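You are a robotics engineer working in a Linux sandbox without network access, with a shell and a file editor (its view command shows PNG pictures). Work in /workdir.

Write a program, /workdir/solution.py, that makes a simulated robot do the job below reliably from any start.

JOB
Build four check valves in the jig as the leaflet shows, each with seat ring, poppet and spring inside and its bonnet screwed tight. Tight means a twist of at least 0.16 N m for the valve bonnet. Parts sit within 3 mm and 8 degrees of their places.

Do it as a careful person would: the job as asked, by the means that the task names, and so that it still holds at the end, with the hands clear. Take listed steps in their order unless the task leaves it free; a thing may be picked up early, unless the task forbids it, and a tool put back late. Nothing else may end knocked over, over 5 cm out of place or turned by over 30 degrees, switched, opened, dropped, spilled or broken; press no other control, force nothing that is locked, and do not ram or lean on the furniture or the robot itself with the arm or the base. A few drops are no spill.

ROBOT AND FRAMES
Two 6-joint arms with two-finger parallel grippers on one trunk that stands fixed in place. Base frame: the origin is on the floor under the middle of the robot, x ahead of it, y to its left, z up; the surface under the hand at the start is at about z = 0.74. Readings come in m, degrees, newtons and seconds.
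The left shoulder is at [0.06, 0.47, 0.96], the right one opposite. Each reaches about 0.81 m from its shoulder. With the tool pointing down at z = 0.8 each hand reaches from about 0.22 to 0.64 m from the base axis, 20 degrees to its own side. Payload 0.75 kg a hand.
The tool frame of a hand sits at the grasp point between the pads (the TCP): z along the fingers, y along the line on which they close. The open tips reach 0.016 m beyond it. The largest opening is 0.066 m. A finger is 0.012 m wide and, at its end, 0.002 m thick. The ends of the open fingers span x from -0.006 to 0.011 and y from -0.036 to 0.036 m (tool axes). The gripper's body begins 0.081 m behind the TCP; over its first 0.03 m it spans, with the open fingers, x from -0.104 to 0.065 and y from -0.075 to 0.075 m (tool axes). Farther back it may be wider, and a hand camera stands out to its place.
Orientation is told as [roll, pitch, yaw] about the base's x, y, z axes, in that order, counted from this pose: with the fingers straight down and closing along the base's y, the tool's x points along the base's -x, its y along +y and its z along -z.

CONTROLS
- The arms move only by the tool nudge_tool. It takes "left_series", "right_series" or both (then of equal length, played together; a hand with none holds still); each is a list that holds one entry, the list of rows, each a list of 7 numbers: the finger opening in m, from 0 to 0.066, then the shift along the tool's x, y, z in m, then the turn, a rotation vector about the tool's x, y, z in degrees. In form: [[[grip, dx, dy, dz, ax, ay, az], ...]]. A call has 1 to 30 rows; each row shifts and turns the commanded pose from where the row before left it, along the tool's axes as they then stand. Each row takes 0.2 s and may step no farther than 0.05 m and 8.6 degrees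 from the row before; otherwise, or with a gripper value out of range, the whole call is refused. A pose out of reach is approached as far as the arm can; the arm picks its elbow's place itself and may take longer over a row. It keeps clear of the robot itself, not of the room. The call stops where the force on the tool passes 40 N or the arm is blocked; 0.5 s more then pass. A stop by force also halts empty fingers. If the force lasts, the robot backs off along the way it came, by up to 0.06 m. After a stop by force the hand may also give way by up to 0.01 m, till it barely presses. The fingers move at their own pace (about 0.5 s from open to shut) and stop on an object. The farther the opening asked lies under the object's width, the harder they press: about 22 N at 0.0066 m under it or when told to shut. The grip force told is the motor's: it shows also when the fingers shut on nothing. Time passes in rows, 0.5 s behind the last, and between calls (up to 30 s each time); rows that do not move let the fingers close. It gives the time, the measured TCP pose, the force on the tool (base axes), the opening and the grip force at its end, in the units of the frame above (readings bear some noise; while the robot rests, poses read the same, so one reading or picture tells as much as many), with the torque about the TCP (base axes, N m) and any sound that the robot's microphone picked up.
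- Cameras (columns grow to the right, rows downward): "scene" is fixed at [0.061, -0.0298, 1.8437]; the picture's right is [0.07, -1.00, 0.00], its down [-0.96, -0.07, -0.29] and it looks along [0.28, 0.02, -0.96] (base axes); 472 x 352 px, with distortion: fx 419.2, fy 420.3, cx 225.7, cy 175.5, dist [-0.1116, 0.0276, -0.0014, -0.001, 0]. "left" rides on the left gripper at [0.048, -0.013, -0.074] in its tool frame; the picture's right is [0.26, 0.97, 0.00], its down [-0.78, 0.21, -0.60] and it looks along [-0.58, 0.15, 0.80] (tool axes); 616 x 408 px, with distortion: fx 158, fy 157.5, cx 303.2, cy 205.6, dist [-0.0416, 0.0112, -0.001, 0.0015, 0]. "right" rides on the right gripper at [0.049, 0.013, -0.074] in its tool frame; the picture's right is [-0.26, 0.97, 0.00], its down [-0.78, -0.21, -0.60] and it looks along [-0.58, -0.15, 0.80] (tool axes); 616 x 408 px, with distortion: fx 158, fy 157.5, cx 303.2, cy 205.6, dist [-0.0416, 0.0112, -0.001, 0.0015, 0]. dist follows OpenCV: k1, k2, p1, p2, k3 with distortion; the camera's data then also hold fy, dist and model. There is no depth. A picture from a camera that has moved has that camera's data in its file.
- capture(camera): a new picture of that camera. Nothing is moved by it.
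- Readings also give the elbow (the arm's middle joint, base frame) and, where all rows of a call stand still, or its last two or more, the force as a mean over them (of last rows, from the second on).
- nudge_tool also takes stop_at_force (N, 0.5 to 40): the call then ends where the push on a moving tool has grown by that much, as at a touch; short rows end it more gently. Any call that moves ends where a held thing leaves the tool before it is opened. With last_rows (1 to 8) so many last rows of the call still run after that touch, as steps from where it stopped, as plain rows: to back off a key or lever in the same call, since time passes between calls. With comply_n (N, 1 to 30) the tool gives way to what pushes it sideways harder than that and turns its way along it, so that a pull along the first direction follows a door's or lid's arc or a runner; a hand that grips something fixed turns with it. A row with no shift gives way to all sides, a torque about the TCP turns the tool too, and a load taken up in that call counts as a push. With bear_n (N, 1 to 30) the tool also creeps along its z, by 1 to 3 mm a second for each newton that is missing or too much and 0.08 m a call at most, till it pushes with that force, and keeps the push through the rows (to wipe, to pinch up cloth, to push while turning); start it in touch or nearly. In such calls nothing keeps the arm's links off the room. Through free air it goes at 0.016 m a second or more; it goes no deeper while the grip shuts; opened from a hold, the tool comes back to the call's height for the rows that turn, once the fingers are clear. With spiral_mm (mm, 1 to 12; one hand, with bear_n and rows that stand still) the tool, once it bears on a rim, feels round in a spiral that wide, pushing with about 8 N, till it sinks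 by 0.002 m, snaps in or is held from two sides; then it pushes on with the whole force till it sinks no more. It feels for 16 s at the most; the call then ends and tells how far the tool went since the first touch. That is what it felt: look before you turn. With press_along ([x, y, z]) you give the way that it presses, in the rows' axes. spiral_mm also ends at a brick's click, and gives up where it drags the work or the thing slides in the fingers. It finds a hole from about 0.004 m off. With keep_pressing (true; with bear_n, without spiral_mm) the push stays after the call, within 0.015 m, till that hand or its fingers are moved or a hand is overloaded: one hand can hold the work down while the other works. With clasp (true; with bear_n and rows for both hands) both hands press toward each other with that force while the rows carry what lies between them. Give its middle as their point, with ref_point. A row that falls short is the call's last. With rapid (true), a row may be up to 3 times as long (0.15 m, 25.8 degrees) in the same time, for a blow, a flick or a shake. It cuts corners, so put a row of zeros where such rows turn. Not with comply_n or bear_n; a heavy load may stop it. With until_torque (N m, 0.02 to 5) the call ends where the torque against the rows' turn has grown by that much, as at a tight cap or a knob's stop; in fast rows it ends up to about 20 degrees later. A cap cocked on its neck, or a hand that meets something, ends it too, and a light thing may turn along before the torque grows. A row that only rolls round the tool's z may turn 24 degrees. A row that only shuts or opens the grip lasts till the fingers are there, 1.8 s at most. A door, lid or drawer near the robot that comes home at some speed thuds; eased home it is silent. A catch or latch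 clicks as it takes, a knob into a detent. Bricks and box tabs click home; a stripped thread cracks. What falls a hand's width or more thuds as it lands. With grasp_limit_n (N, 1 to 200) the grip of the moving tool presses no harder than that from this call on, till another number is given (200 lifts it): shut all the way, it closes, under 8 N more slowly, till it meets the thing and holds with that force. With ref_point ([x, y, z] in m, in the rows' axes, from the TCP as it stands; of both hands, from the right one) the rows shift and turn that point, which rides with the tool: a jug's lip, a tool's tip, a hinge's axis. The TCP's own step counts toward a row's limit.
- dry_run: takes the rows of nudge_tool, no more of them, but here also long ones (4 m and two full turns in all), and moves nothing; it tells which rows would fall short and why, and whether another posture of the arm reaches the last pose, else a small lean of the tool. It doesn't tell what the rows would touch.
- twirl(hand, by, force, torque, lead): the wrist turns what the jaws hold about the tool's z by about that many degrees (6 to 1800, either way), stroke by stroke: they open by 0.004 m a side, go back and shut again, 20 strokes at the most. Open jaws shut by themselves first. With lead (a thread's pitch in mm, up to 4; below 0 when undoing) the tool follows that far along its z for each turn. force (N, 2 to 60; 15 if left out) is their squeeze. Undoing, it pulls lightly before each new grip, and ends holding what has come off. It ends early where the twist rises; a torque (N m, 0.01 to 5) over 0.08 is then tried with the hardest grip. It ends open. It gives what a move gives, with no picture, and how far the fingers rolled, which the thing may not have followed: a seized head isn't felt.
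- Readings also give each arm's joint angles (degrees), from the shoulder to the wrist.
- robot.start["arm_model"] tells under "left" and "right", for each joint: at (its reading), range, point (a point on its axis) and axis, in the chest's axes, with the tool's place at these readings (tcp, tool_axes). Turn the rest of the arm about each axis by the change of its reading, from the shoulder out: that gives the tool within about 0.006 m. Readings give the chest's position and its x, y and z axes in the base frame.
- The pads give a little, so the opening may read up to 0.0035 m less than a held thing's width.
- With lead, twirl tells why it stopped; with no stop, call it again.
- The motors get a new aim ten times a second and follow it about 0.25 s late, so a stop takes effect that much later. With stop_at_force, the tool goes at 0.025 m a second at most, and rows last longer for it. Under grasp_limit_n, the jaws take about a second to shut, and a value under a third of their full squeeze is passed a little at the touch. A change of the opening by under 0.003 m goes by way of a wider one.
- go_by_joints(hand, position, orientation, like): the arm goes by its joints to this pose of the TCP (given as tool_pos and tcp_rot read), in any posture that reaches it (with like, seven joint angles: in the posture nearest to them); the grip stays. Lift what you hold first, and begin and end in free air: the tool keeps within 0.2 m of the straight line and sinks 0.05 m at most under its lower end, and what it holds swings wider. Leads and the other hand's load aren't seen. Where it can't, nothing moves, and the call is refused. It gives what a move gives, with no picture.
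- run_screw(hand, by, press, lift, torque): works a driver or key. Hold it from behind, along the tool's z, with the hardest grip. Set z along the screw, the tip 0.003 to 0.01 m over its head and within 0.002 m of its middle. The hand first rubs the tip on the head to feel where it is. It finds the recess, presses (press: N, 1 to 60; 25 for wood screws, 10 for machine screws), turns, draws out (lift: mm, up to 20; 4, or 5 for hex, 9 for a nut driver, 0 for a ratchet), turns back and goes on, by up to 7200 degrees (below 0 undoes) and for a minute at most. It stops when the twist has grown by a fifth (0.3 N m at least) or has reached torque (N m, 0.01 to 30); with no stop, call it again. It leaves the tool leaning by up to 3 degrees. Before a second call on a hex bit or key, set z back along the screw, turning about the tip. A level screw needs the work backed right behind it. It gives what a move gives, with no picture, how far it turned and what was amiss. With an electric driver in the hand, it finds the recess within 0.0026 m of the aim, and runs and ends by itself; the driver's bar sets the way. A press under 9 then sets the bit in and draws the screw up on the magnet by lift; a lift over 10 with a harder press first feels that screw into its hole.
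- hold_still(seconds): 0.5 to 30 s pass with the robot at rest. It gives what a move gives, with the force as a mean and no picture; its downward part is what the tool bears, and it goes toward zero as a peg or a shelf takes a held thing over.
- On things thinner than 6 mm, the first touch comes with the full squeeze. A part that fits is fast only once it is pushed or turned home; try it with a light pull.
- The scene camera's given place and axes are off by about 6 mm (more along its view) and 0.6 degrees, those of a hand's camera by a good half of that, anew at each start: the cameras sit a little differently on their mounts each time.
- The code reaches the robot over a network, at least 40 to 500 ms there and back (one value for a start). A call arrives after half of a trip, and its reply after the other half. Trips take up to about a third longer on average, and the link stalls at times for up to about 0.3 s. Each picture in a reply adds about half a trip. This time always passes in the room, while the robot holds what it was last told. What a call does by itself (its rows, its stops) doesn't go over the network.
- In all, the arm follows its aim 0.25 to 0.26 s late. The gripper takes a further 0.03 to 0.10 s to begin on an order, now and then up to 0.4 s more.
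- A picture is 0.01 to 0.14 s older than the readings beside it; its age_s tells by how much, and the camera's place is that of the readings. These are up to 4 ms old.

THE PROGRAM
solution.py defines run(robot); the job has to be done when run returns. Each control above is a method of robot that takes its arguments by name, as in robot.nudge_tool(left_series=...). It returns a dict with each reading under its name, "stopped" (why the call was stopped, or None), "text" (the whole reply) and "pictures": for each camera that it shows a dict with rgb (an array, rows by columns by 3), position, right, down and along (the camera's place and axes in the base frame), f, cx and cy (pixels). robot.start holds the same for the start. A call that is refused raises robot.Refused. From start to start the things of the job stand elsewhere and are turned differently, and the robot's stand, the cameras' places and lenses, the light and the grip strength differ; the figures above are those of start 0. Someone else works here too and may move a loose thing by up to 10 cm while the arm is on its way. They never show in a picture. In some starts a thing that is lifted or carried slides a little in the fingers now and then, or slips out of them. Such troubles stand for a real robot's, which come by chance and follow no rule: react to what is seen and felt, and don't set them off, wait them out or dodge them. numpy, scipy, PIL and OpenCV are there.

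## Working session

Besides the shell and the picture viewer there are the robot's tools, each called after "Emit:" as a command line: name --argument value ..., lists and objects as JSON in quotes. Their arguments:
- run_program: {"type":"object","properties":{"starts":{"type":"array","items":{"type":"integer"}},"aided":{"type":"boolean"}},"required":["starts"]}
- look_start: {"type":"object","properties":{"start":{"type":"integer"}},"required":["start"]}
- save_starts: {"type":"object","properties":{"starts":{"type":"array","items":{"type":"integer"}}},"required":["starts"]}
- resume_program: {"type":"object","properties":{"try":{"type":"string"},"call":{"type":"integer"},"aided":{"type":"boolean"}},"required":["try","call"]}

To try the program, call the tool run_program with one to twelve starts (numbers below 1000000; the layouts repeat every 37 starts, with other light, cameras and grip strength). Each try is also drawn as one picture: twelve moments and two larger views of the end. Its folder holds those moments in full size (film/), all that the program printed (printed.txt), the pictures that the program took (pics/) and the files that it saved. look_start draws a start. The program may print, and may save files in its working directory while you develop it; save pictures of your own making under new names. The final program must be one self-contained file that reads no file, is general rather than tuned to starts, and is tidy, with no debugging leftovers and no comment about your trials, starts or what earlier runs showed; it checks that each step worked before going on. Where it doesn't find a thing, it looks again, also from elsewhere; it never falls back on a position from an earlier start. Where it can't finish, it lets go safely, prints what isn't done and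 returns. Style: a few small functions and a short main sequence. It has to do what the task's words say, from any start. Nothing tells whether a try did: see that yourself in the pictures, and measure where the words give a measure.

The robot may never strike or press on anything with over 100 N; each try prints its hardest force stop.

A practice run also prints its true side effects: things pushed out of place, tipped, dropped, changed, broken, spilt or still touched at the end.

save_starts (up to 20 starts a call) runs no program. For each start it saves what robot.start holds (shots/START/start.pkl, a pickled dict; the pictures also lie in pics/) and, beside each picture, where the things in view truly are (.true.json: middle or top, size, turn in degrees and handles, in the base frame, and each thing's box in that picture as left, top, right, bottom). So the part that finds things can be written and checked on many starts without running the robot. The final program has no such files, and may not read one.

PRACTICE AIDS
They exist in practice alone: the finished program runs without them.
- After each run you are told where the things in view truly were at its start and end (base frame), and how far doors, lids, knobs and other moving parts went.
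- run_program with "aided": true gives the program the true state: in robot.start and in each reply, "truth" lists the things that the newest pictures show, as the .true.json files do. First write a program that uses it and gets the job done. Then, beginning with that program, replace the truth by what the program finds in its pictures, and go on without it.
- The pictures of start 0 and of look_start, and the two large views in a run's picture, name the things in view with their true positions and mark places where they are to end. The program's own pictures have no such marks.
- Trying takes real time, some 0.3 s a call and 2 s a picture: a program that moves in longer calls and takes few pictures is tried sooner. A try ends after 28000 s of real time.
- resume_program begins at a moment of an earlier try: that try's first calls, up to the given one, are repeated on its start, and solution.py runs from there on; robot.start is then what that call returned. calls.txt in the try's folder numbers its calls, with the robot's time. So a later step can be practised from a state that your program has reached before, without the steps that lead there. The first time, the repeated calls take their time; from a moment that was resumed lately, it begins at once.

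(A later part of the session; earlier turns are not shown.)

View /workdir/start0/pics/000_scene.png

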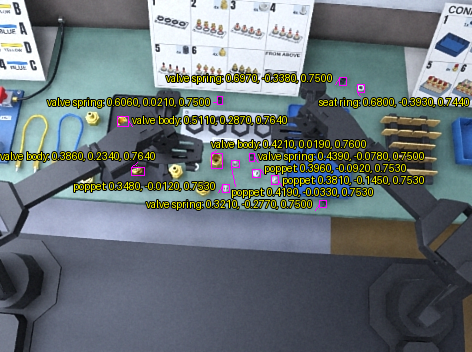

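```bash
cd /workdir; cat runs/019_start7/printed.txt | cut -c1-220 | head -120; tail -5 runs/019_start7/calls.txt; ls runs/019_start7 runs/019_start7/pics | head -30; cat t30.py
```

```text
jig [ 0.4819 -0.0013  0.749   0.      0.      1.589 ] 14
plan body 1 5.33347225170639 right 25 75 55
 pick body right 25 75 like 0.93 [310.5 138.  742. ] [ 0.8 -1.2  0. ]
   [311.3 140.1 739.7] 39.4 0.75
   [311.6 140.4 739.5] 39.3 0.79
   [311.6 140.  739.1] 39.3 0.77 True [ 0.4 -0.1 -0.2]
   grip 0.0291 32.9
   held [-0.9 -0.  -1.2] change [0.8 0.5 0.3] [ 0.5 -0.7 -0.4] 0.75
   held [-0.9 -0.  -1.1] change [ 0.   0.  -0.1] [ 0.   0.1 -0.3] 0.74
   jig [-0.9 -0.6  0.9] [-0.1  0.1 -0. ] 0.87 
   held [-0.9 -0.1 -1. ] change [ 0.  -0.  -0.1] [-0.1  0.1 -0.2] 0.74
   jig [ 0.1 -0.   0.3] [-0.   0.1 -0.1] 0.85 
T body 0 err [-1.1 -0.5] 1 [0.6 0.2] dip [-1.7  0.5 -1.8] more [-1.7  0.5 -3.2]
T body 0 err [0.6 1. ] 1 [-0.2 -0. ] dip [1.7 1.1 1.4] more [1.9 1.  1.4]
T body 0 err [-0.4  0.6] 1 [0.4 0.5] dip [0.2 0.2 0.4] more [0.2 0.1 0.3]
   held [-1.  -0.  -0.9] change [0.8 0.5 0. ] [ 1.2 -1.9 -0.2] 0.76
   jig [-0.1  0.4 -0.2] [-0.1 -0.   0. ] 0.84 
T body 0 err [ 0.7 -0.4] 1 [-0.6 -0.1] dip [-0.3 -0.   0.3] more [-0.3 -0.1  0.1]
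T body 0 err [-0.2 -0.1] 2 [-0.5 -0.7] dip [-0.3 -0.9  0.3] more [-0.3 -0.9  0.3]
T body 0 err [ 0.5 -0.7] 1 [ 0.  -0.4] dip [ 2.3 -1.6  1.8] more [ 2.7 -1.6  1.9]
   held [-1.1 -0.1 -0.9] change [ 0.2  0.1 -0.1] [ 0.2 -0.3 -0.2] 0.77
   jig [-0.  -0.2 -0.6] [-0.  -0.1  0. ] 0.81 
T body 0 err [-0.7  0.8] 3 [ 0.  -0.9] dip [-0.2  0.2  0.4] more [-0.1  0.1  0.3]
T body 0 err [-0.4  0.7] 1 [ 0.9 -0.2] dip [1.6 0.5 2.1] more [1.8 0.3 1.7]
T body 0 err [0.5 0.6] 3 [-0.4 -0.3] dip [0.6 0.1 0.8] more [-1.5  0.1 -4.3]
   held [-1.1 -0.1 -1. ] change [0.1 0.2 0.1] [ 0.6 -0.4 -0.2] 0.76
   jig [-0.  -0.3  0.8] [ 0. -0. -0.] 0.83 
T body 0 err [0.1 0.6] 2 [0.2 0.5] dip [1.1 0.8 0.7] more [0.7 0.3 0.2]
T body 0 err [ 0.3 -0.5] 1 [0.5 0.6] dip [ 0.6 -0.1  0.7] more [ 0.6 -0.1  0.7]
T body 0 err [-1.2 -0.3] 1 [-0.   0.1] dip [-1.4  0.1 -0.3] more [-1.6  0.2 -1.2]
   held [-1.1 -0.1 -1. ] change [0.6 0.3 0. ] [ 0.8 -1.5 -0.4] 0.77
   jig [-0.1 -0.  -0.1] [ 0.4  0.4 -0.3] 0.9 
T body 8 err [1.1 0.5] 3 [-0.2 -0.3] dip [ 1.1  0.  -0.7] swing [-0.7  0.3 -4.2] up [-0.3  0.1 -6.2] down [-1.1  0.3 -7.8]
T body 8 err [ 0.4 -1.1] 1 [-0.2  0.3] dip [ 2.1 -0.2 -0. ] swing [-1.5 -0.3 -2.1] up [ 0.9 -0.4  0.1] down [ 1.  -0.6  0.2]
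T body 8 err [-1.  -0.7] 2 [-0.2  0.1] dip [-1.  -0.6 -1.6] swing [-2.7 -0.4 -3.1] up [-3.5 -0.4 -1.7] down [-3.6 -0.4 -1.6]
   held [-0.9 -0.4 -0.8] change [ 0.4 -0.4 -0.3] [ 0.  -0.8  0. ] 0.38
   jig [-0.1  0.  -0.2] [0.1 0.1 0. ] 0.84 
T body 8 err [-0.4  1.1] 2 [-0.4  0.5] dip [-0.2 -1.  -1.6] swing [-1.2 -1.3 -2.2] up [-0.7 -1.  -0.7] down [-0.5 -1.1 -0.6]
T body 8 err [0.5 1.1] 1 [0.3 0. ] dip [ 2.1 -1.1 -1.1] swing [-0.2 -1.  -2.1] up [ 1.5 -0.9  0. ] down [ 1.7 -1.   0. ]
T body 8 err [1.  0.6] 2 [-0.5 -0.4] dip [ 1.5 -0.9 -1. ] swing [-1.9 -1.3 -2.3] up [ 0.8 -1.1 -0.1] down [ 1.  -1.2  0.1]
   held [-0.7 -0.5 -0.5] change [ 0.2  0.1 -0.3] [ 0.5 -0.8  0.2] 0.41
   jig [0.  0.2 0. ] [-0.1 -0.1  0. ] 0.87 
T body 8 err [-1.1 -0.5] 4 [0.5 0.1] dip [ 0.1 -1.2 -2. ] swing [-1.6 -1.3 -2.3] up [ 0.5 -1.1 -0.2] down [ 0.8 -1.2 -0.1]
T body 8 err [0.8 0.9] 1 [0.2 0.5] dip [3.7 0.6 2. ] swing [ 0.5 -1.2 -1.6] up [ 1.7 -0.8  0.1] down [ 2.1 -0.9  0.3]
T body 8 err [-0. -0.] 1 [-0.3  0.4] dip [ 1.6 -1.2 -1.2] swing [-0.  -1.2 -1.9] up [ 0.  -1.4 -0.5] down [ 0.1 -1.6 -0.4]
   held [-0.6 -0.3 -0.4] change [-0.1  0.1 -0.2] [ 0.3 -0.3  0.1] 0.35
T   truth ('valve body', [0.473, -0.044, 0.777], [0.75, 0.805], 25, -94.0)
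plan seat ring 1 4.281702721978536 right 10 60 45
 pick seat ring right 10 60 like 0.99 [304.2 -52.8 742. ] [ 0.2 -1.2  0. ]
   [305.  -52.8 740.8] 0.0 0.83
   [305.2 -52.5 740.2] 0.0 0.81
   [305.1 -52.4 739.9] 0.0 0.74 True [0.9 0.5 0.3]
   grip 0.0191 33.1
   held [ 0.4 -0.2 -0.2] change [0.3 0.  0.2] [-0.1 -0.2 -0. ] 0.78
   held [ 0.4 -0.1 -0.3] change [-0.1  0.   0. ] [ 0.  -0.2 -0. ] 0.78
   jig [-1.  -0.5  0.6] [-0.   0.2  0. ] 0.88 body [-0.6 -0.1 -0.1] 0.32
   held [ 0.5 -0.3 -0.3] change [ 0.1 -0.2  0. ] [ 0.2 -0.1  0. ] 0.69
   jig [ 0.3 -0.2  0.3] [ 0.  -0.  -0.1] 0.91 body [-0.6 -0.3 -0.1] 0.27
T seat ring 0 err [-1.1 -0.5] 11 [0.7 0.1] dip [ 1.9 -0.4  8.1] more [ 2.6 -0.5  7.2]
T seat ring 0 err [0.6 1. ] 11 [ 0.8 -1.5] dip [ 3.9 -0.5  2.8] more [ 3.6 -0.5  0.7]
T seat ring 0 err [-0.4  0.6] 11 [-0.4  0.6] dip [-2.3  0.3 -1.7] more [-0.9  0.4 -2.7]
   held [ 0.8 -0.5 -0.3] change [ 0.  -0.3 -0.1] [ 0.1 -0.2 -0. ] 0.32
   jig [-0.1  0.7 -0.3] [0.1 0.2 0. ] 0.88 body [-0.1 -0.1  0. ] 0.3
T seat ring 0 err [ 0.7 -0.4] 3 [ 0.6 -0.1] dip [ 0.2 -1.4 -4.4] more [ 1.7 -1.3 -5. ]
T seat ring 0 err [-0.2 -0.1] 3 [-0.2 -0.9] dip [-0.6 -1.4 -2.3] more [-0.6 -1.1 -2.9]
T seat ring 0 err [ 0.5 -0.7] 1 [-0.1  0.5] dip [ 0.2 -0.6 -2.8] more [ 0.1 -0.6 -3.4]
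   held [ 0.9 -0.5 -0.2] change [-0.1 -0.  -0.1] [-0.   0.4  0. ] 0.35
   jig [-0.  -0.1  0. ] [ 0.  -0.1  0. ] 0.88 body [-0.  -0.1  0.1] 0.27
T seat ring 0 err [-0.7  0.8] 2 [ 0.8 -0. ] dip [-1.7  0.9 -2.8] more [-1.9  1.2 -3.1]
T seat ring 0 err [-0.4  0.7] 2 [-0.4  0.9] dip [-2.8  1.6 -3.2] more [-2.5  1.9 -3.7]
T seat ring 0 err [0.5 0.6] 9 [-0.5  0.1] dip [-1.1  0.8 -3.8] more [-0.8  0.8 -4.1]
   held [ 0.9 -0.5 -0.2] change [-0.  0.  0.] [0.3 0.3 0. ] 0.37
   jig [-0.3 -0.  -0.1] [ 0.1  0.  -0. ] 0.87 body [0.1 0.1 0. ] 0.33
T seat ring 0 err [0.1 0.6] 1 [ 0.4 -0.1] dip [-1.4  0.5 -4. ] more [-0.1 -0.1 -4.9]
T seat ring 0 err [ 0.3 -0.5] 1 [ 0.3 -0.4] dip [-1.  -1.5 -3.3] more [-1.3 -1.4 -3.7]
T seat ring 0 err [-1.2 -0.3] 2 [ 0.4 -0.1] dip [-1.8 -1.  -3.2] more [-1.7 -0.8 -4.1]
   held [ 0.9 -0.4 -0.3] change [-0.1  0.1  0. ] [ 0.2 -0.1 -0. ] 0.44
   jig [ 0.6 -0.3  0.3] [-0.2  0.  -0. ] 0.87 body [ 0.   0.1 -0. ] 0.27
T seat ring 0 err [0.9 0.4] 3 [-0.2 -0.4] dip [ 0.5 -0.1 -1.4] more [ 0.5 -0.2 -3.3]
T seat ring 0 err [-0.5 -0.4] 0 [ 0.4 -0.5] dip [-1.1 -0.6 -3.4] more [-1.1 -0.7 -4. ]
T seat ring 0 err [0.5 1.1] 1 [0.3 0.1] dip [-0.   1.5 -4.2] more [ 0.6  1.3 -4.6]
   held [ 1.1 -0.3 -0.2] change [-0.1 -0.  -0.1] [ 0.8 -0.5 -0. ] 0.43
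   jig [-0.3  0.1 -0.6] [ 0.1 -0.   0. ] 0.85 body [0.2 0.1 0.1] 0.29
T seat ring 0 err [-0.4 -0.2] 1 [-0.6 -0.6] dip [-1.9 -1.1 -3.3] more [-0.3 -1.5 -3.8]
T seat ring 0 err [-0.4 -1. ] 3 [-0.6 -0.3] dip [-1.4 -1.  -3.6] more [-0.7 -1.1 -3.9]
T seat ring 0 err [-0.5 -1. ] 2 [0.2 0.3] dip [-0.4 -1.5 -1.7] more [-0.5 -1.2 -3.8]
   held [ 0.6 -0.3 -0.4] change [0.2 0.3 0.3] [ 0.   0.5 -0. ] 0.38
   jig [0.5 0.2 0.7] [-0.   0.1 -0.1] 0.85 body [-0. -0. -0.] 0.29
T seat ring 0 err [0.8 0.2] 2 [-0.6  0.7] dip [-1.3  0.9 -4.1] more [-1.2  0.7 -4.2]
T seat ring 0 err [-0.3 -0. ] 3 [ 0.4 -0.2] dip [-1.4 -0.8 -2.3] more [-1.5 -0.6 -4.1]
T seat ring 10 err [-0.2 -1. ] 2 [-0.6  0.2] dip [ 0.4 -0.9 -3.5] swing [-0.3 -1.5 -4.4]
   held [ 0.7 -0.2 -0.3] change [-0.2  0.  -0.1] [-0.1  0.1 -0. ] 0.32
   jig [-0.6 -0.5 -0.3] [-0.1 -0.3  0.1] 0.87 body [ 0.1  0.1 -0.1] 0.36
T seat ring 10 err [ 1.  -0.3] 1 [0.3 0.4] dip [ 2.2  0.3 -2.3] swing [ 0.6  0.7 -4.2]
T seat ring 10 err [-0.5 -0.8] 3 [-0.5  0.2] dip [ 0.1 -1.  -2.5] swing [-1.6  0.4 -3.5]
T seat ring 10 err [-0.2  1. ] 5 [ 0.6 -0.2] dip [ 1.5  0.7 -2.9] swing [-0.7  0.7 -4.4]
   held [ 0.5 -0.2 -0.4] change [0.1 0.1 0.1] [-0.1  0.2  0. ] 0.36
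   jig [-0.2 -0.   0. ] [ 0.1  0.1 -0. ] 0.83 body [ 0.  -0.1 -0. ] 0.3
T seat ring 10 err [ 0.9 -0.4] 4 [-0.  -0.1] dip [ 1.5 -0.8 -2.8] swing [ 0.6 -1.3 -4.1]
T seat ring 10 err [-0.9 -0.4] 1 [0.3 0.3] dip [-0.4 -0.8 -3.8] swing [-1.6 -1.  -4. ]
T seat ring -8 err [-0.9 -0.4] 11 [-11.2  -0.7] dip [-26.7  -0.7  -3.5] swing [-28.    1.3  -1.4]
   held [ 0.9 -0.4 -0.2] change [-0.1 -0.4 -0.2] [-0.5  0.6  0. ] 0.4
   jig [ -2.9  -3.5 -12.4] [1.3 1.8 0.3] 0.86 body [ 0.1 -0.  -0. ] 0.19
T seat ring -8 err [ 0.5 -0.8] 11 [-26.4  -0.6] dip [-49.3  -2.6 -23.9] swing [-61.5  -3.5 -21.8]
   ! 634 nudge_tool stopped in row 1 (right hand): the force on the tool passed its limit at 49 N (the readings are from after the stop); the commanded pose is now the measured one []
T seat ring -8 err [0.5 0.9] 11 [-80.6  -4.3] dip [-75.9   4.6 -30. ] swing [-71.3   5.  -26.7]
   ! 644 nudge_tool stopped in row 1 (right hand): the force on the tool passed its limit at 40 N (the readings are from after the stop); the commanded pose is now the measured one []
   ! 645 nudge_tool stopped in row 2 (right hand): the force on the tool passed its limit at 50 N (the readings are from after the stop); the commanded pose is now the measured one []
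   ! 646 nudge_tool stopped in row 2 (right hand): the force on the tool passed its limit at 47 N (the readings are from after the stop); the commanded pose is now the measured one []
   ! 647 nudge_tool stopped in row 2 (right hand): the force on the tool passed its limit at 52 N (the readings are from after the stop); the commanded pose is now the measured one []
   ! 648 nudge_tool stopped in row 2 (right hand): the force on the tool passed its limit at 47 N (the readings are from after the stop); the commanded pose is now the measured one []
   ! 649 nudge_tool stopped in row 2 (right hand): the force on the tool passed its limit at 48 N (the readings are from after the stop); the commanded pose is now the measured one []
   ! 650 nudge_tool stopped in row 2 (right hand): the force on the tool passed its limit at 52 N (the readings are from after the stop); the commanded pose is now the measured one []
   ! 651 nudge_tool stopped in row 2 (right hand): the force on the tool passed its limit at 47 N (the readings are from after the stop); the commanded pose is now the measured one []
T seat ring -8 err [ 0.9 -0.5] 11 [-70.7   7.9]   ! 652 nudge_tool stopped in row 1 (right hand): the force on the tool passed its limit at 47 N (the readings are from after the stop); the commanded pose is now the measu
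 dip [-82.    7.4 -34.8]   ! 653 nudge_tool stopped in row 2 (right hand): the force on the tool passed its limit at 40 N (the readings are from after the stop); the commanded pose is now the measured one []
 swing [-80.6   7.6 -34.2]
   held [ 1.  -0.3 -0.2] change [-0.  -0.1 -0.1] [ 0.  -0.3 -0. ] 0.29
   jig [ 4.  -0.3  2.4] [-0.4 -0.2 -0.5] 0.37 body [ 0.3 -0.2  0.2] 0.25
   ! 661 nudge_tool stopped in row 1 (right hand): the force on the tool passed its limit at 48 N (the readings are from after the stop); the commanded pose is now the measured one []
560 574.7 s nudge_tool
561 574.8 s capture
562 576.4 s nudge_tool
563 577.8 s nudge_tool
564 577.9 s capture
runs/019_start7:
calls.txt
film
film.png
log.pkl
pics
printed.txt
solution.py

runs/019_start7/pics:
000_left.json
000_left.png
000_right.json
000_right.png
000_scene.json
000_scene.png
005_left.json
005_left.png
007_left.json
007_left.png
009_left.json
009_left.png
012_left.json
012_left.png
014_left.json
014_left.png
017_left.json
017_left.png
019_left.json
019_left.png
from devlib import *
ims=[]
for run in sys.argv[1:]:
    N=notes(run)
    for v in replay(run):
        if any(n[0]=='jig' for n in N[v.i]) or (v.tag and v.tag[0]=='after'):
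            u=v.pixel(TIP,inv(v.hand.mount)); ims.append(label(draw(v,[],2.2,(int(u[0])-45,int(u[1])-105,90,130)),str(v.i)))
save('v/a.png',tile(ims,8))
```

```bash
cd /workdir; ls v pics | head -80; python - <<'E'
import cv2
im=cv2.imread('shots/0/pics/000_scene.png')
print(im.shape)
c=im[0:110,140:320]
cv2.imwrite('v/a.png',cv2.resize(c,None,fx=6,fy=6,interpolation=cv2.INTER_CUBIC))
E
```

```text
pics:

v:
a.png
b.png
c.png
m0.png
m1.png
m2.png
m3.png
m4.png
(352, 472, 3)
```

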